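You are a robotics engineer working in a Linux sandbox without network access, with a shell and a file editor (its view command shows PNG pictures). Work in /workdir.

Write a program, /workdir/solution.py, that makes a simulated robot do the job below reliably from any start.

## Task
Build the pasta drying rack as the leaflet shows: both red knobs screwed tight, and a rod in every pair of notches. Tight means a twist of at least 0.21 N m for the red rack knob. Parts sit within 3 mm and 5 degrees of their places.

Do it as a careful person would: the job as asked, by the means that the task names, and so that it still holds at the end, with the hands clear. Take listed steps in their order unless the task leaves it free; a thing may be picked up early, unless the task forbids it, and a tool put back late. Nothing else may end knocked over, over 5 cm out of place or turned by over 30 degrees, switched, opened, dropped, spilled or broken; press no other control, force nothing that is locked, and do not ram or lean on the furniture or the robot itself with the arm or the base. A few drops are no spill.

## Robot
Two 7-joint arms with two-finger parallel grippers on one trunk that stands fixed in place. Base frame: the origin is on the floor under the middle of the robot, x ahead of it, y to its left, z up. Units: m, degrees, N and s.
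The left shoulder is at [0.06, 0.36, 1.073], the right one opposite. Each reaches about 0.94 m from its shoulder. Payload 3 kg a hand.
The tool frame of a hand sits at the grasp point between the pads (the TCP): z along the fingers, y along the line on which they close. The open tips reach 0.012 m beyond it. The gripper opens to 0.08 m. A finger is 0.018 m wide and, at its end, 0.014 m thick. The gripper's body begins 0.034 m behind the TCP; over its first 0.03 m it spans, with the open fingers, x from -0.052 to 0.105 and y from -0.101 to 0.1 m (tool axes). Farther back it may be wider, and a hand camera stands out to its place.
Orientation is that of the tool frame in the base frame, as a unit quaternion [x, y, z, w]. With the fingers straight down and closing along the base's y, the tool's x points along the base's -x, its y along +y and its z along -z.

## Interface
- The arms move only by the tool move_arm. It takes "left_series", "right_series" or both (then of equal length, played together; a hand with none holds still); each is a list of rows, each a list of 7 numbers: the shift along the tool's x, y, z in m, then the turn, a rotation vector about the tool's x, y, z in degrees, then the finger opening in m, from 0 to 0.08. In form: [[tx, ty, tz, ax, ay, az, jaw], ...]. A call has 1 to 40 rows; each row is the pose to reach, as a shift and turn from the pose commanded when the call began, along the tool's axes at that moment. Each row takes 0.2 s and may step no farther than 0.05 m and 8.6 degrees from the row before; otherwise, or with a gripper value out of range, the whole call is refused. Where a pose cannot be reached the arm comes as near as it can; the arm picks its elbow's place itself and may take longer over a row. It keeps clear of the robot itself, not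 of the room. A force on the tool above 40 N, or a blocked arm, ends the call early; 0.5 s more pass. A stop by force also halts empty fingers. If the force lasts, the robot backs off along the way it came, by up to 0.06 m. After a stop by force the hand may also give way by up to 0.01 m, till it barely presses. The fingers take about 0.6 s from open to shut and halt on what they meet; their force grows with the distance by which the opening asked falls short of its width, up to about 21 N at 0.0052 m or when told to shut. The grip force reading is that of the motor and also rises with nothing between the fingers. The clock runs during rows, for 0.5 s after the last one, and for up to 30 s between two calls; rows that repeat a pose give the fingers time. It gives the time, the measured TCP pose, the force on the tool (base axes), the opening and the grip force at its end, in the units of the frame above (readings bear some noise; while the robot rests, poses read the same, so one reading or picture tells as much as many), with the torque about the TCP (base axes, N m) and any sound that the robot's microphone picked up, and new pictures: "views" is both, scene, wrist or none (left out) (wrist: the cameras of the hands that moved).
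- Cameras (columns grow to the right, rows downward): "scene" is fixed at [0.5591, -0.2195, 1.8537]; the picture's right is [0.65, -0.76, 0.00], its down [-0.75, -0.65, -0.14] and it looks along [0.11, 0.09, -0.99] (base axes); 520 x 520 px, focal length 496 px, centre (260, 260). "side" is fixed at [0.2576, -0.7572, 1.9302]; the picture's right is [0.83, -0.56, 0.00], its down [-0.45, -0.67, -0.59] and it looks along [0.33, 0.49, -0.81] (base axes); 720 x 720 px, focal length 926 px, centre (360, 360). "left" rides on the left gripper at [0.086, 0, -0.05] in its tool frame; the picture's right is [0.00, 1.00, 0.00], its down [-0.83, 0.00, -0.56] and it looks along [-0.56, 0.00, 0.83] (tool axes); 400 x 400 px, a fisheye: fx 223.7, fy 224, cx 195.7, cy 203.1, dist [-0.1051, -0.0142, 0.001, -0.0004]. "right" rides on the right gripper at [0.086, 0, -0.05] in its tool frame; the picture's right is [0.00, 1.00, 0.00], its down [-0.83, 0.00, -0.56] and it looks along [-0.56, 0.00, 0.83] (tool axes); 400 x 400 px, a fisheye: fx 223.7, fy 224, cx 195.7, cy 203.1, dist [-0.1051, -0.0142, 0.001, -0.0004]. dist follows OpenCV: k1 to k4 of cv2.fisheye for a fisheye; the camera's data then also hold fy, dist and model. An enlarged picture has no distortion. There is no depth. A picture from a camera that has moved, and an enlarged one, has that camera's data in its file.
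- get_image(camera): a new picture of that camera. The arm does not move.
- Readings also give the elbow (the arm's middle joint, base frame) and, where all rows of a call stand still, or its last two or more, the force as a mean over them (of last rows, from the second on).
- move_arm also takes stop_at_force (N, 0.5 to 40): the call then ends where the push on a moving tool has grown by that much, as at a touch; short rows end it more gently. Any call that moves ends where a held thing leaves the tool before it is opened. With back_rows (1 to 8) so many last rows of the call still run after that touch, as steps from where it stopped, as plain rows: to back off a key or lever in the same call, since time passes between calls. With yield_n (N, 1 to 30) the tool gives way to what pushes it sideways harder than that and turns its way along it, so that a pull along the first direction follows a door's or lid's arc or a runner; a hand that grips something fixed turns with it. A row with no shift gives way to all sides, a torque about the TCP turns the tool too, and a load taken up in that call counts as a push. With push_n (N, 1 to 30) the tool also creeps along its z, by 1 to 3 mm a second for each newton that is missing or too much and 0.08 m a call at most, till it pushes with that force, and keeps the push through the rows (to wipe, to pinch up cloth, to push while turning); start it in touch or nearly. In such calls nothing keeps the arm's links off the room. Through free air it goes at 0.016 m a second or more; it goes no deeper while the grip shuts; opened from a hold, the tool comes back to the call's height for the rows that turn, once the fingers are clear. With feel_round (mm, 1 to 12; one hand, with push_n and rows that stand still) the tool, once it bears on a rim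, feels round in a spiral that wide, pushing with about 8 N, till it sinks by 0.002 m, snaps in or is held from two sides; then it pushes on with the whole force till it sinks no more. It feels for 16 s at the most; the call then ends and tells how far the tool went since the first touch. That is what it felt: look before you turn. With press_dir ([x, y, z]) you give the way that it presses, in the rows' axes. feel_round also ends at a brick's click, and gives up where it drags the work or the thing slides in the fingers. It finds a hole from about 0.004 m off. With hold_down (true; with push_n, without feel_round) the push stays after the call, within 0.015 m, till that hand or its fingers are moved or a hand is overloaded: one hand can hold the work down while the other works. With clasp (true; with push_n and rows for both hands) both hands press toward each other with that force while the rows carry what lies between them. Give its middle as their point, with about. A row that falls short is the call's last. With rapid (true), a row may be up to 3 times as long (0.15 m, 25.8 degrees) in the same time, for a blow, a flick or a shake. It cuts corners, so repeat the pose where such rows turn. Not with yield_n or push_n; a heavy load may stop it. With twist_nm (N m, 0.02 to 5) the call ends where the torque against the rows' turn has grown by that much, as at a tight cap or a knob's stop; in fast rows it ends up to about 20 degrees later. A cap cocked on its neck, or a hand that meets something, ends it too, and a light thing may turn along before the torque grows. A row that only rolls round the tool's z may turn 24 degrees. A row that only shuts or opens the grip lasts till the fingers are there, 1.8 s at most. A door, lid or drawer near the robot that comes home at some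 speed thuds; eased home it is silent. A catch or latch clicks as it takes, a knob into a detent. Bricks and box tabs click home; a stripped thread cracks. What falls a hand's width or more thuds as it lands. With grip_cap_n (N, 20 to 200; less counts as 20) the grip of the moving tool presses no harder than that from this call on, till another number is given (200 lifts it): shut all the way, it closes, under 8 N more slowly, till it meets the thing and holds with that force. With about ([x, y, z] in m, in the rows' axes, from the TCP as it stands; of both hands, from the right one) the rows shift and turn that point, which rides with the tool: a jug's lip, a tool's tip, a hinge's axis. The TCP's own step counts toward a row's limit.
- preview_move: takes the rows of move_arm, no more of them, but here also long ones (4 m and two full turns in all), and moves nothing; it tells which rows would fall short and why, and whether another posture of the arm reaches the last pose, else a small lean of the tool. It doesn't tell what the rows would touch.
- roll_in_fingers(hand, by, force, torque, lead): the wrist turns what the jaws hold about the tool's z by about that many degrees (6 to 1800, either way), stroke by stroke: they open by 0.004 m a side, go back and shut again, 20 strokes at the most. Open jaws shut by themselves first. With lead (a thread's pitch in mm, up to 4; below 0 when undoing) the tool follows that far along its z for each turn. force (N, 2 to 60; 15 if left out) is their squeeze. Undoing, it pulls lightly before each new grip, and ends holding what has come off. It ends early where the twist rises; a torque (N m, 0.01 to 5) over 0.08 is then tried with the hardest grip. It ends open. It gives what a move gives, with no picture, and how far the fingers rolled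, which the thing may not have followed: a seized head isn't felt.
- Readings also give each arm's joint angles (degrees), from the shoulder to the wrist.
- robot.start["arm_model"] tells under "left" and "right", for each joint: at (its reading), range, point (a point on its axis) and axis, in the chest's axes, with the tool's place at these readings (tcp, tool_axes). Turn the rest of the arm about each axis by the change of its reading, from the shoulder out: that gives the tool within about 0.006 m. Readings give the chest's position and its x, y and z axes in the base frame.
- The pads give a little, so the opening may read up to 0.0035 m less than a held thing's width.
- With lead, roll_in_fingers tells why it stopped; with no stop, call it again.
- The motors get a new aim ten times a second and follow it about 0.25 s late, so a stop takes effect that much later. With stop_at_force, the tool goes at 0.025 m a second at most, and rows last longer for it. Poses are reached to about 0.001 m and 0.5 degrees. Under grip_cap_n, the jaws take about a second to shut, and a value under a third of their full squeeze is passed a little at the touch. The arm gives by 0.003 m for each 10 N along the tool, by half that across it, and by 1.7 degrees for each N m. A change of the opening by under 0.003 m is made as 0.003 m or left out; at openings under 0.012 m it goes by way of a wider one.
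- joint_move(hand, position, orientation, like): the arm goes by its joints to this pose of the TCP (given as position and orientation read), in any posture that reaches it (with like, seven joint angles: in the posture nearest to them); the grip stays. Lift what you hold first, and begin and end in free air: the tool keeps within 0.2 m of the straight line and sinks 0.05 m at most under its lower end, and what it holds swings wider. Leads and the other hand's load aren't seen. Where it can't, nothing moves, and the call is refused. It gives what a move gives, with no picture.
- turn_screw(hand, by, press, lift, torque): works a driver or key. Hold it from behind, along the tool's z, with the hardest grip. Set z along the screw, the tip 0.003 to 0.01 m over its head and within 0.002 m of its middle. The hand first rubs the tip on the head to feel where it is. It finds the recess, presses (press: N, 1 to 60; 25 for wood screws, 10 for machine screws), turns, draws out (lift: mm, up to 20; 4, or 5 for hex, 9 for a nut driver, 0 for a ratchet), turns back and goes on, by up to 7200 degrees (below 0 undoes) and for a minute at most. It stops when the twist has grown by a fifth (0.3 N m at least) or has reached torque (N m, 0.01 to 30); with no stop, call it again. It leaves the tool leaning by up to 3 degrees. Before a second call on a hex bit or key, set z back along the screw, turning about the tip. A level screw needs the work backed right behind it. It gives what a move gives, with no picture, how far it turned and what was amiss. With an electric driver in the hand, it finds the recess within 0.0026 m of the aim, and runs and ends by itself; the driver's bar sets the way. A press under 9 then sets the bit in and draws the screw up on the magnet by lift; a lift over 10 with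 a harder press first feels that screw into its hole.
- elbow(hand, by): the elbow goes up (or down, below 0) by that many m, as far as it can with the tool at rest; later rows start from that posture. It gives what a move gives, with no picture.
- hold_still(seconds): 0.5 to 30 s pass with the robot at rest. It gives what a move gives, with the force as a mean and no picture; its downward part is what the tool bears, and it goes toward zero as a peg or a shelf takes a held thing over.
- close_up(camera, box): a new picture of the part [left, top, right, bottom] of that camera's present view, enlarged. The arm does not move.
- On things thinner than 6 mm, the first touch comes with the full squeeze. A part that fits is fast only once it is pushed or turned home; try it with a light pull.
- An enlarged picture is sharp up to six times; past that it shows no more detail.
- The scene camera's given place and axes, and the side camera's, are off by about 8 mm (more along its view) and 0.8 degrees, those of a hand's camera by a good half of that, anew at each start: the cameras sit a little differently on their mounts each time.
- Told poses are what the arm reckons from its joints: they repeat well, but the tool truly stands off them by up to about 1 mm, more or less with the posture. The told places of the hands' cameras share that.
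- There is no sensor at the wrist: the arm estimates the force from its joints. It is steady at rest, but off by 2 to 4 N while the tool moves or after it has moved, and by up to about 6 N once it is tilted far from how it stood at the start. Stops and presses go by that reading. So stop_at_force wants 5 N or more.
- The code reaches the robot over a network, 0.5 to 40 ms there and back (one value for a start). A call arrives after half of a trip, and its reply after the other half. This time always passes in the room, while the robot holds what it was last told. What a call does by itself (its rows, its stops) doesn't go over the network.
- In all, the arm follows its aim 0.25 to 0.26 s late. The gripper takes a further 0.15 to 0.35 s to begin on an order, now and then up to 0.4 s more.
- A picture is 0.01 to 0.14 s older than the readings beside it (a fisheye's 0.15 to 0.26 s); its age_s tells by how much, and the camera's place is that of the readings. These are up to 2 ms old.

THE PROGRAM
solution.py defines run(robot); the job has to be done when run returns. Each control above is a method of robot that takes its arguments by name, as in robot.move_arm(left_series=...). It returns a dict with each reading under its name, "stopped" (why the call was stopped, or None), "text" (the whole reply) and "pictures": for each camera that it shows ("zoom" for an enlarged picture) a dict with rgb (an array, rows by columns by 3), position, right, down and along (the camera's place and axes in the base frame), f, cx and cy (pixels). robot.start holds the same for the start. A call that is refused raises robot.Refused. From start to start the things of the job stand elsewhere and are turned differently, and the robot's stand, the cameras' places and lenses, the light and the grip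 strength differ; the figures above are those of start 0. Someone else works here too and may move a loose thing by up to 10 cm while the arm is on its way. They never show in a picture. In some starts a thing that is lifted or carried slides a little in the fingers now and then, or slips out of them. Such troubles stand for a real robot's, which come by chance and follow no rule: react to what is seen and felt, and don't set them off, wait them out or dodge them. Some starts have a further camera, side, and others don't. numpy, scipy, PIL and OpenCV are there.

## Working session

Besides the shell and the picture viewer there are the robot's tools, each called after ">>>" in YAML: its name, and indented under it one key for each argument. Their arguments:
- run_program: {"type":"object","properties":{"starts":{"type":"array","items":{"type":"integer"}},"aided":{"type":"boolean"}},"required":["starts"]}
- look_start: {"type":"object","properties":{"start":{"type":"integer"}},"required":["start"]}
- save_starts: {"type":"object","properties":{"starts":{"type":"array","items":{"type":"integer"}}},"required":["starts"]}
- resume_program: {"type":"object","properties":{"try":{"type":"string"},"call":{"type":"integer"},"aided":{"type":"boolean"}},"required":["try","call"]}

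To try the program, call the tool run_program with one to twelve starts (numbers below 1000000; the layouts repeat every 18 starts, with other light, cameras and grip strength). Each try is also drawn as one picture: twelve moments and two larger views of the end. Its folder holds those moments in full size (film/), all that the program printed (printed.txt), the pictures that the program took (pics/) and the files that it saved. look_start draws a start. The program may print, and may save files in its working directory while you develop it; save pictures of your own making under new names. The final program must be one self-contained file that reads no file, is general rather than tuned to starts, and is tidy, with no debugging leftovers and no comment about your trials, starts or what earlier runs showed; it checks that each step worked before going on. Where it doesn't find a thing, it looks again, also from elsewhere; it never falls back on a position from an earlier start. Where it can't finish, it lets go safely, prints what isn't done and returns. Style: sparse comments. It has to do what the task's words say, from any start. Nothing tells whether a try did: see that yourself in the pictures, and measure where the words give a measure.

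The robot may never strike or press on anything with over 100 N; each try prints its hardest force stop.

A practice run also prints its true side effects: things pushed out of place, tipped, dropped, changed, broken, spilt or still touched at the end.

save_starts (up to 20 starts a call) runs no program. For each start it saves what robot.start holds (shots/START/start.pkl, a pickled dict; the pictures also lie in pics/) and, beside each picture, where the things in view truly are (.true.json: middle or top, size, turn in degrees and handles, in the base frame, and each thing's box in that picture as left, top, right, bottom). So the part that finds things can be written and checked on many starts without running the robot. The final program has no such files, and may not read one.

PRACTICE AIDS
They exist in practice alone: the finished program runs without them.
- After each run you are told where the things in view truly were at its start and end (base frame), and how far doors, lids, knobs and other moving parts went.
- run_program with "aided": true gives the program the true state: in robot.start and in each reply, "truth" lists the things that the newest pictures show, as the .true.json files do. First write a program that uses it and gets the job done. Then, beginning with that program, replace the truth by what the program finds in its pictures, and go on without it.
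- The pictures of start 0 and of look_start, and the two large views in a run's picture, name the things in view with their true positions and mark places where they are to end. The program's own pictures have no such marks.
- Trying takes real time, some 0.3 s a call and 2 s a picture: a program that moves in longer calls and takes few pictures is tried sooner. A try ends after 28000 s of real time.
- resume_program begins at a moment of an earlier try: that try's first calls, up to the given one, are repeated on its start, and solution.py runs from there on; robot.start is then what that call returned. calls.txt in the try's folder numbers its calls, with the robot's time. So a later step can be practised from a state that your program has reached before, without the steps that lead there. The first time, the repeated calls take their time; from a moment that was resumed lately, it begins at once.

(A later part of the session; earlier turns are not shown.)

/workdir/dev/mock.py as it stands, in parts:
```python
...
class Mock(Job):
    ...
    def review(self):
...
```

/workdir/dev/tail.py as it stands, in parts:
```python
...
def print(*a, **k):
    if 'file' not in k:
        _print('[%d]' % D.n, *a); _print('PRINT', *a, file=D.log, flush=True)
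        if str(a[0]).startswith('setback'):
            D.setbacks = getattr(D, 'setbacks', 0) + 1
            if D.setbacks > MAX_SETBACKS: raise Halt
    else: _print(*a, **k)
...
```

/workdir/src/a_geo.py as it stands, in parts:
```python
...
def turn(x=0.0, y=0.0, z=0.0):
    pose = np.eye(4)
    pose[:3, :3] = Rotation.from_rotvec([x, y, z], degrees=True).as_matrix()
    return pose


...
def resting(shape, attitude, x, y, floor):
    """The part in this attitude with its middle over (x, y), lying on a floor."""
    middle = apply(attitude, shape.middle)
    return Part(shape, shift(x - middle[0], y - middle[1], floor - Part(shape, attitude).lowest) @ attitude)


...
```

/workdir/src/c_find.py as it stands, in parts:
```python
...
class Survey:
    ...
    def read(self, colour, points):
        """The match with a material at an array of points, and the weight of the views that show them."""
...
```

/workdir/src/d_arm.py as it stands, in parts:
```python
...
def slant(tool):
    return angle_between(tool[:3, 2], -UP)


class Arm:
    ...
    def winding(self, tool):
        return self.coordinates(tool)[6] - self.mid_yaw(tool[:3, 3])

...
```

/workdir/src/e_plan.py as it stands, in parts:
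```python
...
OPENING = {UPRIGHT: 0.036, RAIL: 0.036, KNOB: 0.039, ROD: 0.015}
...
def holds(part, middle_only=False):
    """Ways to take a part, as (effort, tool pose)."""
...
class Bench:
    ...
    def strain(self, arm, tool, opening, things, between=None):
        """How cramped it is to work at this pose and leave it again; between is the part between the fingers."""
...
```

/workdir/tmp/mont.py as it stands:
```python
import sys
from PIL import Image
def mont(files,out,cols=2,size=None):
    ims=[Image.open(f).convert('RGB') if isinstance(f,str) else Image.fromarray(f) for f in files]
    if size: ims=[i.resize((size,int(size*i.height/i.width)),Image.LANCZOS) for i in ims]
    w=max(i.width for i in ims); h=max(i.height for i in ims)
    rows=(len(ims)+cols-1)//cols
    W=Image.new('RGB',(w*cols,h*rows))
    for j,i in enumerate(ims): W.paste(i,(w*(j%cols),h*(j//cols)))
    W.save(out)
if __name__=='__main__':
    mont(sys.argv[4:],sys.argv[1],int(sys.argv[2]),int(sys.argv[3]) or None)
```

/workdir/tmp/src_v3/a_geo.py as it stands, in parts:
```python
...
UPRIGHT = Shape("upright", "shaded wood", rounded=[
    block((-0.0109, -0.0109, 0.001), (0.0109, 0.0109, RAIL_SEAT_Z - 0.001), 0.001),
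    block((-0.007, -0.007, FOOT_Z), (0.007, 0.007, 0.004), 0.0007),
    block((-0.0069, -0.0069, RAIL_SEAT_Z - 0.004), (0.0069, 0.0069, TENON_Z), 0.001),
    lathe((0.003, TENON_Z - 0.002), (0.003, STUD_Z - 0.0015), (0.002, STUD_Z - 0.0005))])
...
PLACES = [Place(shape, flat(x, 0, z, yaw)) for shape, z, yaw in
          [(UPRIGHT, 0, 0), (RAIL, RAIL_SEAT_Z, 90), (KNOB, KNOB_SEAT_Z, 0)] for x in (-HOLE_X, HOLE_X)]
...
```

```bash
cd /workdir; cat src/f_look.py; cat dev/mock.py dev/tail.py
```

```text
# ---------------------------------------------------------------- keeping track of the parts

SWEEP_X, SWEEP_Z = 0.73, 1.13
SWEEP_Y = {"right": (-0.55, -0.35, -0.15), "left": (0.02, 0.22, 0.42, 0.62)}
LYING = (0.0035, 0.0035, 0.0007, 0.5, 0.5, 2.5)
LEANING = (0.005, 0.005, 0.008, 4, 4, 3)
SURE = {UPRIGHT: 0.6, RAIL: 0.64, KNOB: 0.8, ROD: 0.72}


def attitudes(shape, yaw):
    """The ways in which a part can lie."""
    if shape is KNOB:
        return [turn(), turn(x=180)] + [turn(z=spin) @ turn(y=90) for spin in range(0, 360, 30)]
    if shape is RAIL:
        return [turn(z=yaw) @ turn(x=roll) for roll in (0, 90, -90, 180)]
    return [turn(z=yaw + spin) @ turn(y=90) for spin in ((0,) if shape is ROD else (0, 180))]


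def clashes(part, others):
    """Whether a part would lie inside one of the others."""
    core = apply(part.pose, part.shape.middle + np.outer(np.linspace(-0.4, 0.4, 25), np.where(
        part.shape.high - part.shape.low > 0.1, part.shape.high - part.shape.low, 0)))
    return any((other.distance(core) < 0).mean() > 0.2 for other in others)


class Lookout(Bench):
    def __init__(self, robot):
        super().__init__(robot)
        self.calibrated, self.phantoms, self.rails = False, [], None

    def sweep(self):
        """Wide views of the whole table from above, as (arm, view); each sweep looks from other points."""
        views = []
        for arm in self.right, self.left:
            arm.opening = 0.08
            for y in SWEEP_Y[arm.side]:
                eye = (SWEEP_X, y, SWEEP_Z) + min(1, self.doubt) * RANDOM.uniform((-0.03, -0.04, 0), (0.03, 0.04, 0.02))
                self.travel(arm, arm.vantage(eye, 0, arm.bearing(eye) - 172 * arm.sign, -34))
                arm.rest()
                views.append((arm, arm.look()))
        return views

    def find_slab(self, survey, shape, known=None, screens=(), rise=0.0005):
        if known:
            seen, backed = best_fit([known], survey.views, (0.002, 0.002, rise, 0, 0, 1), screens=screens)
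            if backed > 0.6:
                return seen
        z, (length, width, _) = survey.table - shape.low[2], shape.high - shape.low
        slides = np.vstack([np.zeros(3), ring(0.022, 0, 4)]) if shape is BOARD else np.zeros((1, 3))
        changes = [flat(*slide, spin) for spin in ((0,) if shape is BASE else (0, 90)) for slide in slides]
        others = [other for other in self.slabs if shape is not BASE and other.shape is not shape]
        groups = [[known]] if known else []
        groups += [[Part(shape, flat(x, y, z, yaw) @ change) for change in changes]
                   for x, y, yaw in survey.bars(shape.colour, z, length, width, 4)
                   if all(other.distance(np.array([[x, y, survey.table]]))[0] > 0.05 for other in others)][:3]
        fits = [best_fit(group, survey.views, (0.006, 0.006, rise, 0, 0, 3), screens=screens, enough=0.8) for group in groups]
        slab, backed = max(fits, key=lambda found: found[1] * (0.5 + survey.likeness(found[0])), default=(None, 0))
        if backed < 0.35:
            raise Setback(f"the {shape.name} was not found")
        return Part(shape, slab.pose @ turn(z=180)) if known and slab.pose[:3, 0] @ known.pose[:3, 0] < 0 else slab

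    def views_round_base(self, arm):
        middle, views = self.base.pose[:3, 3], []
        for yaw, lean in (-180, -36), (-90, 0), (0, 10):
            tool = arm.vantage(middle, 0.36, arm.bearing(middle) + arm.sign * yaw, lean)
            tool[2, 3] = max(tool[2, 3], middle[2] + 0.24)
            self.travel(arm, arm.drawn_in(tool))
            arm.rest()
            views.append(arm.look(self.base.corners, 12))
        return views

    def calibrate(self, arm, views, sweep, rise):
        """Finds how the hand's camera truly sits."""
        mount, pose, worst = solve_mount(self.base, views, [view for one, view in sweep if one is arm], arm.mount, rise)
        if worst > 0.002:
            raise Setback("the views of the base do not agree")
        arm.mount, self.base, self.table = mount, Part(BASE, pose), pose[2, 3] + BASE.low[2]

    def feel_height(self):
        """Touches the base's top, and corrects all heights by what is felt."""
        spots = [apply(self.base.pose, (x, y, 0.012)) for x in (-0.05, 0, 0.05) for y in (-0.03, 0.03)]
        things = self.things(self.base)
        options = [(self.strain(arm, hand_pose(spot, yaw), 0.012, things), arm, hand_pose(spot, yaw))
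                   for arm in self.arms for spot in spots for yaw in range(0, 360, 45)]
        strain, arm, tool = min(options, key=lambda option: option[0])
        if strain == np.inf:
            return
        arm.opening = 0.012
        self.travel(arm, shift(z=0.02) @ tool)
        arm.move(shift(z=0.008) @ tool)
        touched = arm.move(shift(z=-0.008) @ tool, step=0.002, stop_at_force=6)
        error = arm.tool[2, 3] - tool[2, 3]
        arm.move(shift(z=0.04) @ tool)
        if not touched or abs(error) > 0.007:
            raise Setback("the base is not where it was seen")
        self.table += error
        for thing in self.slabs + self.loose:
            thing.put(shift(z=error) @ thing.pose)

    def review(self):
        """Looks over the whole table and finds every part anew."""
        hints, sweep = self.loose, self.sweep()
        views, sights = [view for _, view in sweep], {}
        if not self.calibrated:
            self.base = self.find_slab(Survey(views, table_height(views) - 0.01), BASE, rise=0.012)
            for arm in self.right, self.left:
                sights[arm] = self.views_round_base(arm)
                self.calibrate(arm, sights[arm], sweep, 0.01)
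            for arm, view in sweep:
                view.camera = view.tool @ arm.mount
        survey = Survey(views, self.table)
        self.base = self.find_slab(survey, BASE, self.base, self.rack)
        self.tray = self.find_slab(survey, TRAY, self.tray, hints)
        self.board = self.find_slab(survey, BOARD, self.board, hints)
        self.brink = survey.brink(self.slabs)
        if self.calibrated:
            view, strays = self.inspect_rack()
            survey, hints = Survey([*views, view], self.table), hints + strays
        self.loose = []
        unclear = self.find_parts(survey.without(self.rack), hints, LYING)
        self.ground = survey.without(self.rack).ground(self.things(), self.brink)
        if not self.calibrated:
            self.feel_height()
            for arm in self.arms:
                self.calibrate(arm, sights[arm], sweep, 0)
            self.calibrated = True
        for number in range(4):
            for part in unclear:
                self.examine(part)
            unclear = self.find_parts(survey.without(self.rack + self.loose), hints, LEANING) if number < 3 else []

    def missing(self, shape):
        return sum(place.shape is shape for place in PLACES) - sum(thing.shape is shape for thing in self.things())

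    def ways_to_lie(self, shape, x, y, yaw, floor, *without):
        flats = [resting(shape, attitude, x, y, floor) for attitude in attitudes(shape, yaw)]
        leaning = [self.laid(part, *without) for part in flats]
        return flats + [one for one, part in zip(leaning, flats) if apart(one.pose, part.pose) > 0.002]

    def guesses(self, shape, survey, thorough):
        """Groups of poses in which a part of this shape may be, the likeliest group first."""
        if shape is UPRIGHT:
            for flip, (x, y) in itertools.product((0, 180), BOARD_HOLES):
                yield [Part(shape, self.board.pose @ turn(z=flip) @ shift(x, y, 0.0075))]
            for x, y, _ in survey.posts(4):
                yield [resting(shape, turn(z=yaw), x, y, self.floor(x, y)) for yaw in (0, 30, 60)]
        length, width, height = {UPRIGHT: (0.17, 0.022, 0.025), RAIL: (0.244, 0.026, 0.028),
                                 KNOB: (0.024, 0.024, 0.025), ROD: (0.233, 0.01, 0.02)}[shape]
        for x, y, yaw in survey.bars(shape.colour, self.table + height, length, width, self.missing(shape) + 5):
            floor = self.floor(x, y) + (0.0085 if shape is ROD and self.floor(x, y) == self.tray.pose[2, 3] else 0)
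            group = self.ways_to_lie(shape, x, y, yaw, floor)
            yield (group if thorough else group[:len(attitudes(shape, yaw))])[::3 if shape is KNOB else 1]
        if shape is ROD and thorough and self.filled:
            z = self.base.pose[2, 3] + RAIL_SEAT_Z + RAIL_Z
            for x, y, yaw in survey.bars(shape.colour, z + 0.005, length, width, 8):
                if self.base.distance(np.array([[x, y, self.base.middle[2]]]))[0] < 0.06:
                    yield self.ways_to_lie(shape, x, y, yaw, z - 0.006)

    def find_parts(self, survey, hints, spread):
        """Adds the missing parts that the wide views bear out; gives those that need a closer look."""
        return [part for shape in (UPRIGHT, ROD, RAIL, KNOB) if self.missing(shape)
                for part in self.find(shape, survey, [hint for hint in hints if hint.shape is shape], spread)]

    def find(self, shape, survey, hints, spread):
        found, thorough = [], spread is LEANING
        for group in itertools.chain([[hint] for hint in hints], self.guesses(shape, survey, thorough)):
            if sum(worth > 0.65 for worth, _ in found) >= self.missing(shape):
                break
            part, backed = best_fit(group, survey.views, spread, screens=self.screens(group[0]))
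            worth = backed * min(1, 0.3 + survey.likeness(part))
            worth *= 0.7 ** sum(other.shape is shape and clashes(part, [other]) for other in self.phantoms)
            worth *= 0.6 if read_plan(self.brink, part.middle[None])[0] < 0.02 else 1
            rivals = [one for one in found if clashes(part, [one[1]])]
            least = 0.25 if thorough else 0.35 if part.standing else 0.48
            if worth > least and not clashes(part, self.things()) and all(worth > other for other, _ in rivals):
                found = [one for one in found if one not in rivals] + [(worth, part)]
        found = sorted(found, key=lambda one: -one[0])[:self.missing(shape)]
        for _, part in found:
            self.loose.append(part)
            if shape is UPRIGHT and self.stored(part):
                flipped = apply(inverse(self.board.pose), part.middle)[1] * BOARD_HOLES[0][1] < 0
                self.board.put(self.board.pose @ turn(z=180 * flipped))
        return [part for worth, part in found if worth < 0.55 or thorough or not self.stored(part)]

    def stored(self, part):
        """Whether this is an upright that stands in the board, or a rod that lies straight on the tray."""
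        if part.shape is ROD:
            ends = apply(shift(z=-0.016) @ inverse(self.tray.pose) @ part.pose, [(0, 0, -0.1), (0, 0, 0.1)])
            return abs(ends[0, 0] - ends[1, 0]) < 0.006 and (np.abs(np.abs(ends) - (0, 0.1, 0)) < (0.115, 0.012, 0.003)).all()
        return part.standing and self.board.distance(part.corners).min() < -0.004

    def view_of(self, part, distance, leans=(0, -17, -34), arm=None, earlier=()):
        arm = arm or self.arms_for(part)[0]
        arm.opening = 0.08
        self.travel(arm, self.viewpoint(arm, part, distance, leans, earlier))
        arm.rest()
        return arm.look(part.corners, 18)

    def sure(self, shape):
        """The backing that a close view gives to a part that truly is there."""
        return SURE[shape] - 0.03 * min(self.doubt, 3)

    def identify(self, part, views):
        """The way of lying that close views bear out best, and its backing."""
        shape, screens, seen = part.shape, self.screens(part), part
        if part.standing:
            return best_fit([part], views, LYING, screens=screens)
        spread, frame = ((0.002, 0.002, 0.0007, 2, 2, 10), None) if shape is KNOB else ((0.004, 0.004, 0.004, 6, 3, 2), level)
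        for _ in range(2):
            (x, y, _), yaw = seen.middle, heading(level(seen)[:3, 0])
            guesses = slid(seen) + self.ways_to_lie(shape, x, y, yaw, self.floor(x, y), part)
            seen, backed = best_fit(guesses, views, spread, frame, screens, enough=0.9)
        if shape is KNOB and backed < self.sure(KNOB) and len(views) > 1:
            return best_fit([seen], views, (0.003, 0.003, 0.005, 15, 15, 15), screens=screens)
        return seen, backed

    def examine(self, part):
        """Looks at a loose part from two sides to tell how it lies; forgets it if it is not there."""
        views, knob = [], part.shape is KNOB
        for _ in range(2):
            views.append(self.view_of(part, 0.18 if knob else 0.27, (0, -17) if knob else (-17, 0, -34), earlier=views))
            if knob and len(views) == 1:
                part.put(shift(*red_middle(views[0], part.middle) - part.middle) @ part.pose)
            seen, backed = self.identify(part, views)
            part.put(seen.pose)
            if backed < 0.42 or knob and backed > 0.9:
                break
        if backed < self.sure(part.shape) or clashes(part, self.things(part)):
            self.forget(part)

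    def forget(self, part):
        self.loose.remove(part)
        self.phantoms.append(part)

    def confirm(self, arm, part):
        """A last look, from where the hand stands, at a part that it is about to touch."""
        arm.rest()
        points = apply(part.pose, part.shape.cover)
        ranges = np.linalg.norm(points - arm.tool[:3, 3], axis=1)
        view = arm.look(points[ranges < ranges.min() + (0.05 if part.shape is RAIL else 0.15)], 16)
        seen, backed = best_fit([part], [view], LYING, screens=self.screens(part))
        if backed < self.sure(part.shape) or apart(seen.pose, part.pose) > 0.009:
            self.phantoms.append(part)
            raise Setback(f"the {part.shape.name} is not where it was")
        return seen

    def measure_base(self, arm, way):
        """Finds the base after a push, during which it may have slid this way along the fingers."""
        view = self.view_of(self.base, 0.33, (-34, -17), arm)
        guesses = [Part(BASE, shift(*way * slide) @ self.base.pose) for slide in (0, 0.025, -0.025)]
        seen, backed = best_fit(guesses, [view], (0.01, 0.01, 0, 0, 0, 5), screens=self.rack + self.loose, enough=0.8)
        if backed < 0.55:
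            raise Setback("the base is not where it was expected")
        self.base = seen

    def rack_view(self, arm):
        """A view of the whole rack from above; it also tells where the base is."""
        top = Part(BASE, self.base.pose @ shift(z=RAIL_SEAT_Z + 0.03))
        arm.opening = 0.08
        self.travel(arm, self.viewpoint(arm, top, 0.27, (-34,)))
        arm.rest()
        view = arm.look()
        seen, backed = fit(self.base, [view], (0.003, 0.003, 0, 0, 0, 1.5), screens=self.rack)
        if backed < 0.45:
            raise Setback("the base is not where it was")
        self.base = seen
        return view

    def sight(self, place, views, spread=(0.003, 0.003, 0.0005, 0.5, 0.5, 2), least=0.55):
        """The part at a place as the views show it, or None."""
< truncated lines 271-295 >
...      continue
            if shape is ROD and self.in_notches(place, views):
                filled.append(place)
                continue
            least = 0.62 if shape is KNOB else 0.4 if shape is UPRIGHT and place in self.filled else 0.55
            seen = self.sight(place, views, (0.003, 0.003, 0.005, 1.5, 1.5, 2), least)
            error = seen and np.abs(seen.middle - place.on(self.base).middle)
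            if seen and shape is not ROD and error[:2].max() < 0.01 and error[2] < (0.016 if shape is KNOB else 0.004):
                filled.append(place)
                self.rails += [seen] * (shape is RAIL)
            elif seen:
                strays.append(seen)
        self.filled, self.rails = filled, None
        return views[0], strays

exec(open('/workdir/dev/lib.py').read())
import types, traceback
def true_parts(T):
    P=[]
    for n,ts in T.items():
      for t in ts:
        c=np.array(t['centre'])
        if 'upright' in n: P.append(Part(UPRIGHT,flat(*c,t['yaw'])@shift(z=-.0795)))
        if 'rail' in n: P.append(Part(RAIL,flat(*c,t['yaw']+90)@turn(x=t['tilt'])@shift(z=-.009)))
        if 'knob' in n: P.append(Part(KNOB,flat(*c,t['yaw'])@turn(x=t['tilt'])@shift(z=-.011)))
        if 'drying rod' in n: P.append(Part(ROD,flat(*c,t['yaw'])@turn(x=t['tilt'])))
    return P
def fit(part,views,spread,frame=None,screens=()): return Part(part.shape,part.pose.copy()),1.0
Arm.look=lambda self,*a,**k: types.SimpleNamespace(eye=(self.tool@self.mount)[:3,3])
class R:
    class Refused(Exception): pass
class Mock(Job):
    def __init__(self,s):
        r=R(); r.start=pickle.load(open(f'/workdir/shots/{s}/start.pkl','rb')); self.s=s
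        super().__init__(r); self.readings=dict(r.start,text=''); self.rows=0; self.notes=[]; self.first=True; self.worst=1; self.t0=time.time()
    def call(self,name,**a):
        for arm in self.arms:
            rows=a.get(arm.side+'_series')
            if rows:
                T=arm.tool; self.rows+=len(rows)+2.5
                for r in rows: self.worst=min(self.worst,arm.slack(T@twist(np.array(r[:6]))))
                P=T@twist(np.array(rows[-1][:6]))
                self.readings[arm.side+'_position']=P[:3,3]; self.readings[arm.side+'_orientation']=Rotation.from_matrix(P[:3,:3]).as_quat()
                self.readings[arm.side+'_finger_gap']=rows[-1][6] or self.width
        return dict(stopped=None,text='')
    def review(self):
        self.sweep()
        if not self.first: return
        self.first=False
        T=truth_of(self.s); self.table=.74; self.loose=true_parts(T); b=T['pasta rack base'][0]
        self.base=Part(BASE,flat(*b['centre'],b['yaw'])@shift(z=.015))
        U=sorted([p.middle for p in self.loose if p.shape is UPRIGHT],key=lambda m:m[0])
        self.board=Part(BOARD,flat(*U[0][:2],.756,heading(U[1]-U[0]))@shift(-.015,.06))
        rods=[p for p in self.loose if p.shape is ROD]
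        self.tray=Part(TRAY,flat(*np.mean([r.middle for r in rods],axis=0)[:2],.744,90+heading(rods[0].pose[:3,2])))
        left=self.tray.middle[1]+1.08
        self.brink=np.float32(np.minimum(GRID[...,0]-.552,min(left,.74)-GRID[...,1])); self.ground=np.float32(np.minimum(self.brink,np.minimum(.98-GRID[...,0],GRID[...,1]+.3)))
        if os.environ.get('LIE'):
            shape=SH[os.environ['LIE']]; rng=np.random.default_rng(self.s+int(os.environ.get('SEED',0))); self.loose.remove(next(p for p in self.loose if p.shape is shape))
            while True:
                x,y,yaw=rng.uniform((.62,.05,0),(.85,.52,360)) if shape is not ROD else rng.uniform((.62,-.35,0),(.85,.1,360))
                A=attitudes(shape,yaw); p=self.laid(resting(shape,A[rng.integers(len(A))],x,y,self.floor(x,y)))
                if min(t.distance(apply(p.pose,shape.cover)).min() for t in self.loose if t.standing)>.002: break
            self.loose.append(p); self.notes.append('LIE(%.2f,%.2f,%.3f yaw%d tilt%d)'%(*p.middle,yaw,p.tilt))
        for p in self.loose:
            if p.shape in (RAIL,KNOB): self.view_of(p,.18 if p.shape is KNOB else .27)
    def examine(self,part):
        self.view_of(part,.18 if part.shape is KNOB else .27)
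        x,y,_=part.middle
        if part.shape is KNOB:
            A=turn() if part.tilt<40 else turn(x=180) if part.tilt>150 else turn(z=heading(part.pose[:3,2]))@turn(y=90)
            part.put(resting(KNOB,A,x,y,.74).pose)
        elif getattr(self,'tipping',0): part.put(resting(RAIL,turn(z=heading(part.pose[:3,0]))@turn(x=90*(part.tilt>135)),x,y,.74).pose)
        elif self.floor(x,y)==.74: part.put(shift(z=.74-part.lowest)@part.pose)
    def slide(self,r):
        self.width=0; low=Arm.lower; Arm.lower=lambda a,d,f: low(a,.006,f) or True
        ok=super().slide(r); Arm.lower=low
        if ok: self.notes.append('slide')
        return ok
    def tip(self,r):
        self.tipping=1; ok=super().tip(r); self.tipping=0
        if ok: self.notes.append('tip')
        return ok
    def take(self,arm,part,hold):
        self.width=np.mean(WIDTHS[part.shape]); super().take(arm,part,hold); self.pick='%s%s%d'%(part.shape.name[:3],arm.side[0].upper(),slant(hold))
    def release(self,arm,*a):
        if len(self.notes)>int(os.environ.get("N",32)) or time.time()-self.t0>120: raise KeyboardInterrupt
        self.notes.append(self.pick+'>%d'%slant(arm.tool)+('@%.2f,%.2f'%tuple(arm.tool[:2,3]) if arm.tool[2,3]<.8 else '')); return super().release(arm,*a)
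    def screw(self,arm,place,axis,idle):
        arm.grip(.038); arm.move(shift(z=.05)@arm.tool); self.tight.add(place); self.notes.append(self.pick)
    def inspect_rack(self): self.rack_view(self.left); self.view_of(Part(BASE, self.base.pose @ shift(z=0.1)), 0.36, (0, -17), self.left)
    def push_base(self):
        ok=super().push_base()
        if ok: self.notes.append('push(%.3f,%.3f,%d)'%(*self.base.middle[:2],heading(self.base.pose[:3,0])))
        return ok
for s in eval(sys.argv[1]):
    t=time.time(); m=Mock(s)
    try: m.build(); m.park()
    except KeyboardInterrupt: pass
    except Exception: traceback.print_exc()
    P=PushPlanner(m)
    print(s,m.undone() or 'OK','cpu %d sim %d short %.3f slack %.3f'%(time.time()-t,m.rows*.2,P.shortfall(*P.start),m.worst),' '.join(n for n in m.notes if not os.environ.get('LIE') or n[:3] in ('LIE','sli','tip',os.environ['LIE'][:3])),flush=True)


# ================================================================ DEV TAIL
import pickle, os, time, sys, traceback, io, inspect
np.set_printoptions(suppress=True, linewidth=200, precision=4)
MM = np.array([1e3, 1e3, 1e3, 1, 1, 1])
SHAPES = {s.name: s for s in (BASE, BOARD, TRAY, RAIL, UPRIGHT, KNOB, ROD, FINGER, PALM, PADS)}
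class D:
    n = 0; views = []; log = None; job = None; truth = None; t0 = time.time()
def note(*a):
    print(*a, file=D.log, flush=True)
def caller():
    out = []
    f = sys._getframe(2)
    while f:
        n = f.f_code.co_name
        if not n.startswith(('<', 'dev_')) and n not in ('play', 'move', 'best_fit', 'identify', 'look_at_load', 'advance', 'build', 'run', 'mount'): out.append(n)
        if n in ('run',): break
        f = f.f_back
    return '<'.join(out[:4])
_call = Bench.call
def dev_call(self, name, **a):
    reply = _call(self, name, **a); D.n += 1; D.reply = reply
    if name != 'close_up' and name != 'get_image':
        h = a.get('hand') or ('right' if 'right_series' in a else 'left' if 'left_series' in a else D.hand); D.hand = h
        arm = self.left if h == 'left' else self.right
        c = arm.coordinates(arm.tool)
        note(D.n, 't%.0f' % reply['clock'], name[:4], h[0].upper(), len(a.get(h + '_series', '')), caller(), {k: v for k, v in a.items() if 'series' not in k and k != 'seconds'} or '',
             c[:3], 'yaw%.1f sl%.0f' % (c[6], slant(arm.tool)), 'F', reply[h + '_contact_force'], 'T', reply[h + '_torque'], 'gap', reply[h + '_finger_gap'], reply[h + '_grasp_force'], 'q', ' '.join('%d' % q for q in reply[h + '_joint angles']))
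        for l in reply['text'].split('\n'):
            if l and not l.startswith(('left_', 'right_', 'chest', 'clock', 'left joints', 'right joints', 'stops so', 'truth')): note('   >>', l[:300])
        if reply['stopped']: note('   STOPPED:', reply['stopped'][:200])
    return reply
D.hand = 'left'
Bench.call = dev_call
_look = Arm.look
def dev_look(self, *a, **k):
    v = _look(self, *a, **k); v.number = len(D.views)
    v.entry = dict(tag='%d/%d %s' % (v.number, D.n, caller()), pic=dict(rgb=v.rgb, f=v.f, cx=v.centre[0] + .5, cy=v.centre[1] + .5), tool=v.tool, mount=self.mount, side=self.side,
                   screens=[s.pose for s in v.screens[:2]], parts=[], truth=D.reply.get('truth'), view=v)
    D.views.append(v.entry); note(D.n, 'LOOK', v.number, caller(), 'f%d' % v.f)
    return v
Arm.look = dev_look
def true_parts(things):
    P = []
    for t in things or []:
        c = np.array(t['centre']); n = t['name']
        if 'rack base' in n: P.append((BASE, c, t))
        if 'upright' in n: P.append((UPRIGHT, c + [0, 0, .00075], t))
        if 'notched rail' in n: P.append((RAIL, c, t))
        if 'knob' in n: P.append((KNOB, c, t))
        if 'drying rod' in n: P.append((ROD, c, t))
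        if 'parts board' in n: P.append((BOARD, c, t))
    return P
def versus(part, views):
    T = [(np.linalg.norm(c - part.middle), c, t) for s, c, t in true_parts(views[-1].entry['truth']) if s is part.shape]
    if not T: return ''
    d, c, t = min(T, key=lambda x: x[0])
    return 'err %s true yaw %s tilt %s' % (((part.middle - c) * 1e3).round(1), t['yaw'], t['tilt'])
_fit = fit
def dev_fit(part, views, spread, frame=None, screens=()):
    seen, backed = _fit(part, views, spread, frame, screens)
    who = caller()
    if not who.startswith(('solve_mount', 'sight_planes')):
        F = shift(*part.middle) if frame is None else frame
        note('   FIT', part.shape.name, [v.number for v in views][-3:], who.split('<')[0], '%.2f' % backed, 'mid', seen.middle, 'yaw%.1f tilt%.1f' % (heading(seen.pose[:3, 2 if part.shape is ROD else 0]), seen.tilt),
             'moved', (untwist(inverse(F) @ seen.pose @ inverse(part.pose) @ F) * MM).round(1), versus(seen, views))
        for v in views: v.entry.setdefault('fits', []).append((part.shape.name, part.pose, seen.pose, backed))
    return seen, backed
fit = dev_fit
class Pick(pickle.Pickler):
    def persistent_id(self, o):
        if isinstance(o, Shape): return ('shape', o.name)
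        if isinstance(o, Place): return ('place', PLACES.index(o))
        if o is D.robot: return ('robot', 0)
        if isinstance(o, Part): return None
        if isinstance(o, Job): return ('job', 0)
class Unpick(pickle.Unpickler):
    def persistent_load(self, p): return SHAPES[p[1]] if p[0] == 'shape' else PLACES[p[1]] if p[0] == 'place' else D.robot if p[0] == 'robot' else D.job
def plain(o):
    if isinstance(o, Part): return ('Part', o.shape.name, o.pose)
    if isinstance(o, Shape): return ('Shape', o.name)
    if isinstance(o, Place): return ('Place', PLACES.index(o))
    if isinstance(o, Arm): return ('Arm', o.side)
    if isinstance(o, (list, set, tuple)): return (type(o).__name__, [plain(x) for x in o])
    if isinstance(o, dict): return ('dict', [(plain(k), plain(v)) for k, v in o.items()])
    if isinstance(o, np.ndarray) and o.size > 1000: return ('raw', np.float16(o))
    return ('raw', o)
def unplain(p):
    k = p[0]
    if k == 'Part': return Part(SHAPES[p[1]], p[2])
    if k == 'Shape': return SHAPES[p[1]]
    if k == 'Place': return PLACES[p[1]]
    if k == 'Arm': return getattr(D.job, p[1])
    if k == 'dict': return {unplain(a): unplain(b) for a, b in p[1]}
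    if k == 'raw': return np.float32(p[1]) if isinstance(p[1], np.ndarray) and p[1].dtype == np.float16 else p[1]
    return dict(list=list, set=set, tuple=tuple)[k](unplain(x) for x in p[1])
def snapshot(job):
    st = {k: plain(v) for k, v in job.__dict__.items() if k not in ('robot', 'readings', 'arms', 'left', 'right', 'review')}
    arms = {a.side: {k: plain(v) for k, v in a.__dict__.items() if k not in ('bench', 'lens')} | {'lens': ('raw', {k: v for k, v in a.lens.items() if k != 'rgb'})} for a in job.arms}
    os.makedirs('states', exist_ok=True); pickle.dump((D.n, st, arms), open('states/%d.pkl' % D.n, 'wb'))
def restore(robot, path):
    job = D.job = Job.__new__(Job); job.robot, job.readings = robot, robot.start
    job.arms = job.left, job.right = Arm.__new__(Arm), Arm.__new__(Arm)
    D.n, st, arms = pickle.load(open(path, 'rb'))
    for a, side in zip(job.arms, ('left', 'right')):
        a.bench = job; a.__dict__.update({k: unplain(v) for k, v in arms[side].items()})
    job.__dict__.update({k: unplain(v) for k, v in st.items()})
    for a in job.arms:
        if a.reading('grasp_force') > 10: a.opening = 0
    job.call('hold_still', seconds=0.5)
    return job
def dev_wrap(name):
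    inner = getattr(Job, name)
    def dev_step(self, *a, **k):
        if name in ('advance', 'review'): snapshot(self)
        note('==', name, 'call', D.n, 'real %d' % (time.time() - D.t0), [x.shape.name + str(x.middle) if isinstance(x, Part) else 'place%d' % PLACES.index(x) for x in a if isinstance(x, (Part, Place))])
        try: r = inner(self, *a, **k)
        except Setback as e: note('== SETBACK in', name, e); raise
        if name == 'review':
            note('   table %.4f' % self.table)
            for t in self.things(): note('   THING', t.shape.name, t.middle, 'yaw%.1f tilt%.1f' % (heading(t.pose[:3, 2 if t.shape is ROD else 0]), t.tilt))
        return r
    setattr(Job, name, dev_step)
for _name in 'advance review mount set_aside tip slide push_base square tighten let_go inspect_rack screw'.split():
    if hasattr(Job, _name): dev_wrap(_name)
class Halt(BaseException): pass
_print = print
def print(*a, **k):
    if 'file' not in k:
        _print('[%d]' % D.n, *a); _print('PRINT', *a, file=D.log, flush=True)
        if str(a[0]).startswith('setback'):
            D.setbacks = getattr(D, 'setbacks', 0) + 1
            if D.setbacks > MAX_SETBACKS: raise Halt
    else: _print(*a, **k)
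MAX_SETBACKS, RESUME, main = 99, None, None
_run = run
def run(robot):
    global Job
    D.log, D.robot = open('log.txt', 'w'), robot
    try:
        job = D.job = restore(robot, RESUME) if RESUME else Job(robot)
        if main: main(job)
        else:
            if RESUME:
                review = job.review
                def once(): job.review = review
                if job.calibrated and not os.environ.get('X') and SKIP_REVIEW: job.review = once
            cls = Job; Job = lambda robot: job
            try: _run(robot)
            finally: Job = cls
    except Halt: _print('halted')
    except Exception: traceback.print_exc(limit=-4, file=sys.stdout)
    finally:
        for e in D.views:
            v = e.pop('view'); e['mount'] = inverse(v.tool) @ v.camera
        pickle.dump(D.views, open('log.pkl', 'wb'))
        _print('calls', D.n, 'views', len(D.views), 'real %d' % (time.time() - D.t0))
SKIP_REVIEW = True
```

```bash
cd /workdir; sed -n 269,297p src/f_look.py; cat src/d_arm.py; cat dev/mk.sh
```

```text
    def sight(self, place, views, spread=(0.003, 0.003, 0.0005, 0.5, 0.5, 2), least=0.55):
        """The part at a place as the views show it, or None."""
        part = place.on(self.base)
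        seen, backed = best_fit([part], views, spread, screens=self.screens(part))
        return seen if backed > least else None

    def notches(self, place):
        """The pose of a rod that lies in this place's notches, as the rails were last seen."""
        one, other = (apply(rail.pose, (place.offset[1, 3], 0, ROD_Z)) for rail in self.rails)
        return flat(*(one + other) / 2, heading(other - one)) @ turn(y=90)

    def in_notches(self, place, views):
        ideal = Part(ROD, self.notches(place))
        seen, backed = best_fit([ideal], views, (0.002, 0.002, 0.0005, 0.3, 0.3, 1), screens=self.screens(ideal))
        ends = apply(inverse(level(ideal)) @ level(seen), [(-HOLE_X, 0, 0), (HOLE_X, 0, 0)])
        return backed > 0.58 and np.abs(ends[:, 1]).max() < 0.0025 and abs(ends[:, 0].mean()) < 0.003

    def inspect_rack(self):
        """Finds out which places are filled; gives the view from above and the parts that sit only near their places."""
        views = [self.rack_view(self.left)]
        views.append(self.view_of(Part(BASE, self.base.pose @ shift(z=0.1)), 0.36, (0, -17), self.left))
        filled, strays, self.rails = [], [], []
        for place in PLACES:
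            shape = place.shape
            if any(other not in filled for other in PLACES[:PLACES.index(place)] if other.shape is not shape
                   and (shape is ROD or other.offset[0, 3] == place.offset[0, 3])):
                continue
            if shape is ROD and self.in_notches(place, views):
                filled.append(place)
# ---------------------------------------------------------------- the arms

DOWN = np.diag([-1.0, 1.0, -1.0, 1.0])
FINGER_POINTS = np.array([(x * wide, y * thick, z) for x in (-1, -0.5, 0, 0.5, 1) for y in (0, 0.33, 0.67, 1)
                          for z, wide, thick in [(0.012, 0.009, 0.014), (0.006, 0.009, 0.015), (0, 0.009, 0.016),
                                                 (-0.008, 0.009, 0.019), (-0.02, 0.011, 0.026)]])
HAND = np.vstack([
    skin((-0.02, -0.099, -0.034), (0.02, 0.099, -0.034), 0.008),
    skin((-0.02, -0.099, -0.06), (0.02, 0.099, -0.046), 0.015),
    skin((-0.028, -0.101, -0.11), (0.028, 0.101, -0.07), 0.02),
    skin((-0.032, -0.095, -0.15), (0.032, 0.095, -0.13), 0.022),
    skin((-0.053, -0.02, -0.088), (-0.026, 0.02, -0.046), 0.014),
    skin((0.03, -0.006, -0.095), (0.09, 0.006, -0.068), 0.014),
    apply(shift(0.086, 0, -0.05) @ turn(y=-34), skin((-0.013, -0.013, -0.026), (0.013, 0.013, 0), 0.009))])
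NECK = np.array([(0, 0, z) for z in np.arange(-0.12, -0.27, -0.024)])
BODY_RADII = np.r_[np.zeros(2 * len(FINGER_POINTS) + len(HAND)), [0.049] * len(NECK), 0.06, 0.055, 0.045, 0.045, [0.055] * 3]
UPPER_ARM, FOREARM, HUB, WRIST = 0.3266, 0.3928, 0.207, 0.088
HOME_JOINTS = [-25, 12, 0, 98, 0, 68, -85]


def hand_pose(point, yaw, lean=0.0, roll=0.0):
    """Fingers down at yaw; lean tips them away from the camera's side, roll about the camera's direction."""
    return flat(*point, yaw) @ turn(x=roll) @ turn(y=-lean) @ DOWN


def slant(tool):
    return angle_between(tool[:3, 2], -UP)


class Arm:
    def __init__(self, bench, side):
        self.bench, self.side, self.sign = bench, side, 1 if side == "left" else -1
        start = bench.robot.start
        chest = np.array(start["chest position"])
        self.shoulder = chest + np.array(start["arm_model"][side]["point"][0]) @ np.array(start["chest axes"])
        self.home = hand_pose(self.shoulder + (0.57, 0.26 * self.sign, 0.02), -60 * self.sign)
        self.lens = start["pictures"][side]
        camera = shift(*self.lens["position"])
        camera[:3, :3] = Rotation.from_matrix(np.c_[self.lens["right"], self.lens["down"], self.lens["along"]]).as_matrix()
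        self.mount = inverse(self.tool) @ camera
        self.opening = min(self.gap, 0.08)
        self.load = self.grasp = None

    def reading(self, name):
        return self.bench.readings[f"{self.side}_{name}"]

    @property
    def tool(self):
        pose = shift(*self.reading("position"))
        pose[:3, :3] = Rotation.from_quat(self.reading("orientation")).as_matrix()
        return pose

    @property
    def gap(self):
        return self.reading("finger_gap")

    @property
    def twist(self):
        return self.reading("torque")[2]

    @property
    def carried(self):
        return Part(self.load, self.tool @ self.grasp)

    def bearing(self, point):
        return heading(point - self.shoulder)

    def mid_yaw(self, point):
        """The hand's yaw at which the last joint is in the middle of its range."""
        return self.bearing(point) - 45 * self.sign

    def wrist(self, tool):
        axis = tool[:3, 2]
        hub = tool[:3, 3] - HUB * axis
        back = self.shoulder - hub
        return hub + WRIST * unit(back - (back @ axis) * axis)

    def forearm(self, tool):
        """The direction from the wrist up the forearm."""
        back = self.shoulder - self.wrist(tool)
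        span, way = np.linalg.norm(back), unit(back)
        bend = np.arccos(np.clip((FOREARM ** 2 + span ** 2 - UPPER_ARM ** 2) / (2 * FOREARM * span), -1, 1)) + 0.21
        return np.cos(bend) * way + np.sin(bend) * unit(UP - way[2] * way)

    def slack(self, tool):
        """How much farther the arm could stretch at this pose."""
        return UPPER_ARM + FOREARM - np.linalg.norm(self.wrist(tool) - self.shoulder)

    def coordinates(self, tool):
        """Position, swing and spin of the tool; the spin is unwound about the middle of the last joint's range."""
        axis = np.array([tool[1, 2], -tool[0, 2], 0])
        swing = unit(axis) * np.degrees(np.arctan2(np.linalg.norm(axis), -tool[2, 2]))
        middle = self.mid_yaw(tool[:3, 3])
        return np.r_[tool[:3, 3], swing, middle + wrap(heading((turn(*-swing) @ tool @ DOWN)[:3, 0]) - middle)]

    def winding(self, tool):
        return self.coordinates(tool)[6] - self.mid_yaw(tool[:3, 3])

    def reaches(self, tool, slack=0.008):
        return self.slack(tool) > slack and abs(self.winding(tool)) < 152

    def drawn_in(self, tool, more=0.0):
        """The pose moved toward the shoulder until it is within reach, and then some more."""
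        inward = unit((self.shoulder - tool[:3, 3]) * (1, 1, 0))
        for _ in range(4):
            tool = shift(*inward * np.clip(0.015 - self.slack(tool), 0, 0.1)) @ tool
        return shift(*inward * more) @ tool

    def path(self, poses, step=0.03, angle=8.0):
        rows = []
        for one, other in itertools.pairwise(map(self.coordinates, poses)):
            change = other - one
            count = max(np.linalg.norm(change[:3]) / step, (np.linalg.norm(change[3:6]) + abs(change[6])) / angle)
            for c in np.linspace(one, other, max(1, int(np.ceil(count))) + 1)[1:]:
                rows.append(shift(*c[:3]) @ turn(*c[3:6]) @ turn(z=c[6]) @ DOWN)
        return rows

    def body(self, tool, opening):
        """Points that stand for the fingers, the hand and the forearm; BODY_RADII holds their radii."""
        finger, wrist, along = FINGER_POINTS + (0, opening / 2, 0), self.wrist(tool), self.forearm(tool)
        inner = self.sign * unit(np.cross(self.shoulder - wrist, tool[:3, 2]))
        balls = [wrist + sideways * inner + back * along for sideways, back in
                 [(0, 0), (0.075, 0), (0.08, 0.06), (0.08, 0.12), (0, 0.1), (0, 0.18), (0, 0.26)]]
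        return np.vstack([apply(tool, np.vstack([finger, finger * (1, -1, 1), HAND, NECK])), balls])

    def play(self, rows, **options):
        """Plays rows of move_arm; where the options ask for a stop, it tells whether one came."""
        series = [[*map(float, row), float(self.opening)] for row in rows]
        reply = self.bench.call("move_arm", **{f"{self.side}_series": series}, **options)
        if reply["stopped"] and (not options or "left the tool" in reply["stopped"]):
            raise Setback(reply["stopped"])
        return bool(reply["stopped"])

    def move(self, *poses, step=0.03, angle=8.0, **options):
        rows = self.path([self.tool, *poses], step, angle)
        for first in range(0, len(rows), 40):
            back = inverse(self.tool)
            if self.play([untwist(back @ row) for row in rows[first:first + 40]], **options):
                return True
        lacking = apart(self.tool, poses[-1])
        if lacking > 0.004 and "out of reach" in self.bench.readings["text"]:
            self.play([untwist(inverse(poses[-1]) @ row) for row in self.path([poses[-1], self.tool])])
            if lacking > 0.012:
                raise Setback(f"the {self.side} hand fell short")
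        return False

    def unwind(self):
        """Sets straight the shoulder's joints, which wind up against each other over many moves."""
        self.bench.call("joint_move", hand=self.side, position=self.reading("position"),
                        orientation=self.reading("orientation"), like=HOME_JOINTS)

    def settle(self, pose, step=0.01):
        """Goes to a pose and corrects what is left."""
        for _ in range(4):
            self.move(pose, pose, step=step)
            if apart(self.tool, pose) < 0.0004:
                break

    def bring(self, pose):
        """Takes the load to a pose."""
        self.settle(pose @ inverse(self.grasp))

    def lower(self, depth, force):
        return self.move(shift(z=-depth) @ self.tool, step=0.003, stop_at_force=force)

    def grip(self, opening):
        self.opening = opening
        self.play([np.zeros(6)])
        return self.gap

    def rest(self):
        self.bench.call("hold_still", seconds=0.5)

    def fisheye(self, points):
        seen = apply(inverse(self.tool @ self.mount), points)
        angle = np.arctan2(np.hypot(seen[:, 0], seen[:, 1]), seen[:, 2]).clip(max=1.0)
        radius = angle * np.polyval([*self.lens["dist"][::-1], 1], angle ** 2) * self.lens["f"]
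        return unit(seen[:, :2]) * radius[:, None] + (self.lens["cx"], self.lens["cy"])

    def look(self, points=None, margin=6):
        """An enlarged picture of these points, or a wide one."""
        centre = np.array([self.lens["cx"], self.lens["cy"]])
        half = widest = 0.56 * self.lens["f"]
        if points is not None:
            spots = self.fisheye(np.atleast_2d(points))
            half = np.clip(np.ptp(spots, axis=0).max() / 2 + margin, 30, widest)
            aside = (spots.min(axis=0) + spots.max(axis=0)) / 2 - centre
            centre = centre + unit(aside) * min(np.linalg.norm(aside), 0.83 * self.lens["f"] - half)
        reply = self.bench.call("close_up", camera=self.side, box=[*map(float, centre - half), *map(float, centre + half)])
        fingers = [Part(FINGER, self.tool @ turn(z=side) @ shift(y=self.gap / 2)) for side in (0, 180)]
        return View(reply["pictures"]["zoom"], self.tool, self.mount, [*fingers, Part(PALM, self.tool)])

    def look_at_load(self):
        points = apply(self.grasp, self.load.cover)
        return self.look(apply(self.tool, points[points[:, 0] > 0] if self.load is ROD else points), 16)

    def vantage(self, point, distance, yaw, lean=0.0):
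        """The tool pose whose camera looks straight at point."""
        tool = hand_pose((0, 0, 0), yaw, lean)
        return shift(*(point - apply(tool @ self.mount, (0, 0, distance)))) @ tool


#!/bin/sh
# mk.sh [python settings] [experiment file] ; mk.sh final
cd /workdir; cat src/[a-z]_*.py > solution.py
if [ "$1" != final ]; then cat dev/tail.py >> solution.py; echo "$1" >> solution.py; [ -n "$2" ] && cat dev/$2.py >> solution.py; fi
python3 -m py_compile solution.py
```

```bash
cd /workdir; cat dev/lib.py | head -40; cat > tmp/dbg_up.py <<'EOF'
import sys
sys.argv=['x','[]']
exec(open('/workdir/dev/mock.py').read())
m=Mock(0); m.review()
m.loose=[p for p in m.loose if p.shape is not UPRIGHT]
place=PLACES[0]
for arm in m.arms:
  for (x,y) in (.7,.2),(.68,.5),(.68,-.1):
    out=[]
    for yaw in range(0,360,20):
        p=resting(UPRIGHT,turn(z=yaw)@turn(y=90),x,y,.74)
        best=min((m.strain(arm,h,OPENING[UPRIGHT],[],p)) for e,h in holds(p,True))
        hs=[(round(arm.winding(h)),round(slant(h))) for e,h in holds(p,True) if slant(h)<49]
        out.append('%d:%.1f%s'%(yaw,best,hs))
    print(arm.side,x,y,' '.join(out))
EOF
timeout 300 python tmp/dbg_up.py
```

```text
import pickle, json, glob, sys, time, os
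sys.path.insert(0,'/workdir/tmp')
from mont import mont
for f in sorted(glob.glob('/workdir/src/[a-z]_*.py')): exec(compile(open(f).read(), f, 'exec'))
np.set_printoptions(suppress=True, linewidth=200, precision=4)
def views_of(path):
    out=[]
    for e in pickle.load(open(path,'rb')):
        if 'pic' not in e: continue
        v=View(e['pic'],e['tool'],e['mount'],[Part(FINGER,p) for p in e['screens']]); v.tag=e['tag']; v.mount=e['mount']; v.entry=e; out.append(v)
    return out
def truth_of(start):
    T={}
    j=json.load(open(f'/workdir/shots/{start}/pics/000_scene.true.json'))
    for t in (j if isinstance(j,list) else j['things']): T.setdefault(t['name'],[]).append(t)
    return T
def overlay(view, parts, scale=2, screens=None, colours=None):
    im=cv2.resize(view.rgb,None,fx=scale,fy=scale,interpolation=cv2.INTER_CUBIC)
    for k,p in enumerate(parts):
        pts,w,m=p.shape.edges(apply(inverse(p.pose),view.eye),3/view.f)
        pts=apply(p.pose,pts); ok=view.shows(pts,parts if screens is None else [p,*screens])
        c=(colours or [(0,255,0),(0,255,255),(255,0,255),(60,60,255)]); c=c[k%len(c)]
        for u in (view.project(pts[ok])+.5)*scale-.5:
            x,y=np.rint(u).astype(int)
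            if 0<=x<im.shape[1] and 0<=y<im.shape[0]: im[y,x]=c
    return im
SH={s.name:s for s in (BASE,BOARD,TRAY,RAIL,UPRIGHT,KNOB,ROD)}
def sheet(path,out='/workdir/tmp/a.png',sel=None,cols=4,size=500,draw=True):
    V=views_of(path)
    if sel is not None: V=[V[i] for i in sel]
    ims=[]
    for v in V:
        im=overlay(v,[Part(SH[n],p) for n,p in v.entry.get('parts',[])] if draw else [],size/v.rgb.shape[1])
        cv2.putText(im,str(v.tag),(4,16),0,.55,(255,255,255),1); ims.append(im)
    mont(ims,out,cols,size)
def topview(m,extra=(),S=700):
    im=np.full((int(.62*S),int(1.5*S),3),235,np.uint8)
    def px(P): P=np.atleast_2d(P); return np.int32(np.c_[(.85-P[:,1])*S,(1.08-P[:,0])*S])
    if m.ground is not None:
        g=px(GRID[m.ground>0]); ok=(g[:,0]>=0)&(g[:,0]<im.shape[1])&(g[:,1]>=0)&(g[:,1]<im.shape[0]); g=g[ok]
left 0.7 0.2 0:inf[(58, 45)] 20:inf[(76, 45)] 40:inf[(95, 45)] 60:1.1[(114, 45)] 80:1.1[(133, 45)] 100:inf[(154, 45)] 120:inf[(175, 45)] 140:inf[(-164, 45)] 160:1.2[(-142, 45)] 180:1.0[(-119, 45)] 200:0.9[(-97, 45)] 220:0.9[(-76, 45)] 240:0.8[(-55, 45)] 260:0.8[(-35, 45)] 280:inf[(-16, 45)] 300:inf[(3, 45)] 320:inf[(21, 45)] 340:inf[(40, 45)]
left 0.68 0.5 0:inf[(33, 45)] 20:inf[(52, 45)] 40:inf[(70, 45)] 60:inf[(88, 45)] 80:1.2[(107, 45)] 100:1.1[(126, 45)] 120:1.3[(146, 45)] 140:inf[(167, 45)] 160:inf[(-171, 45)] 180:1.3[(-149, 45)] 200:1.1[(-127, 45)] 220:1.0[(-105, 45)] 240:0.9[(-83, 45)] 260:0.9[(-62, 45)] 280:0.8[(-42, 45)] 300:0.8[(-22, 45)] 320:inf[(-3, 45)] 340:inf[(15, 45)]
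left 0.68 -0.1 0:inf[(79, 45)] 20:inf[(98, 45)] 40:inf[(117, 45)] 60:1.7[(137, 45)] 80:inf[(157, 45)] 100:inf[(178, 45)] 120:inf[(-161, 45)] 140:1.2[(-139, 45)] 160:1.0[(-117, 45)] 180:0.9[(-95, 45)] 200:0.9[(-74, 45)] 220:0.8[(-54, 45)] 240:inf[(-34, 45)] 260:inf[(-14, 45)] 280:inf[(5, 45)] 300:inf[(23, 45)] 320:inf[(42, 45)] 340:inf[(60, 45)]
right 0.7 0.2 0:inf[(-83, 45)] 20:inf[(-65, 45)] 40:inf[(-46, 45)] 60:inf[(-28, 45)] 80:inf[(-9, 45)] 100:inf[(10, 45)] 120:inf[(30, 45)] 140:inf[(49, 45)] 160:1.4[(70, 45)] 180:0.9[(91, 45)] 200:1.0[(112, 45)] 220:1.1[(134, 45)] 240:inf[(155, 45)] 260:inf[(177, 45)] 280:inf[(-162, 45)] 300:inf[(-142, 45)] 320:inf[(-122, 45)] 340:inf[(-102, 45)]
right 0.68 0.5 0:inf[(-96, 45)] 20:inf[(-77, 45)] 40:inf[(-58, 45)] 60:inf[(-40, 45)] 80:inf[(-21, 45)] 100:inf[(-2, 45)] 120:inf[(18, 45)] 140:inf[(37, 45)] 160:inf[(57, 45)] 180:inf[(78, 45)] 200:inf[(99, 45)] 220:inf[(120, 45)] 240:inf[(141, 45)] 260:inf[(162, 45)] 280:inf[(-177, 45)] 300:inf[(-156, 45)] 320:inf[(-136, 45)] 340:inf[(-116, 45)]
right 0.68 -0.1 0:inf[(-66, 45)] 20:inf[(-48, 45)] 40:inf[(-29, 45)] 60:inf[(-11, 45)] 80:inf[(8, 45)] 100:0.9[(27, 45)] 120:0.8[(47, 45)] 140:0.9[(67, 45)] 160:0.9[(88, 45)] 180:1.0[(110, 45)] 200:1.1[(132, 45)] 220:inf[(154, 45)] 240:inf[(176, 45)] 260:inf[(-163, 45)] 280:1.2[(-142, 45)] 300:1.0[(-122, 45)] 320:inf[(-103, 45)] 340:inf[(-84, 45)]
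```

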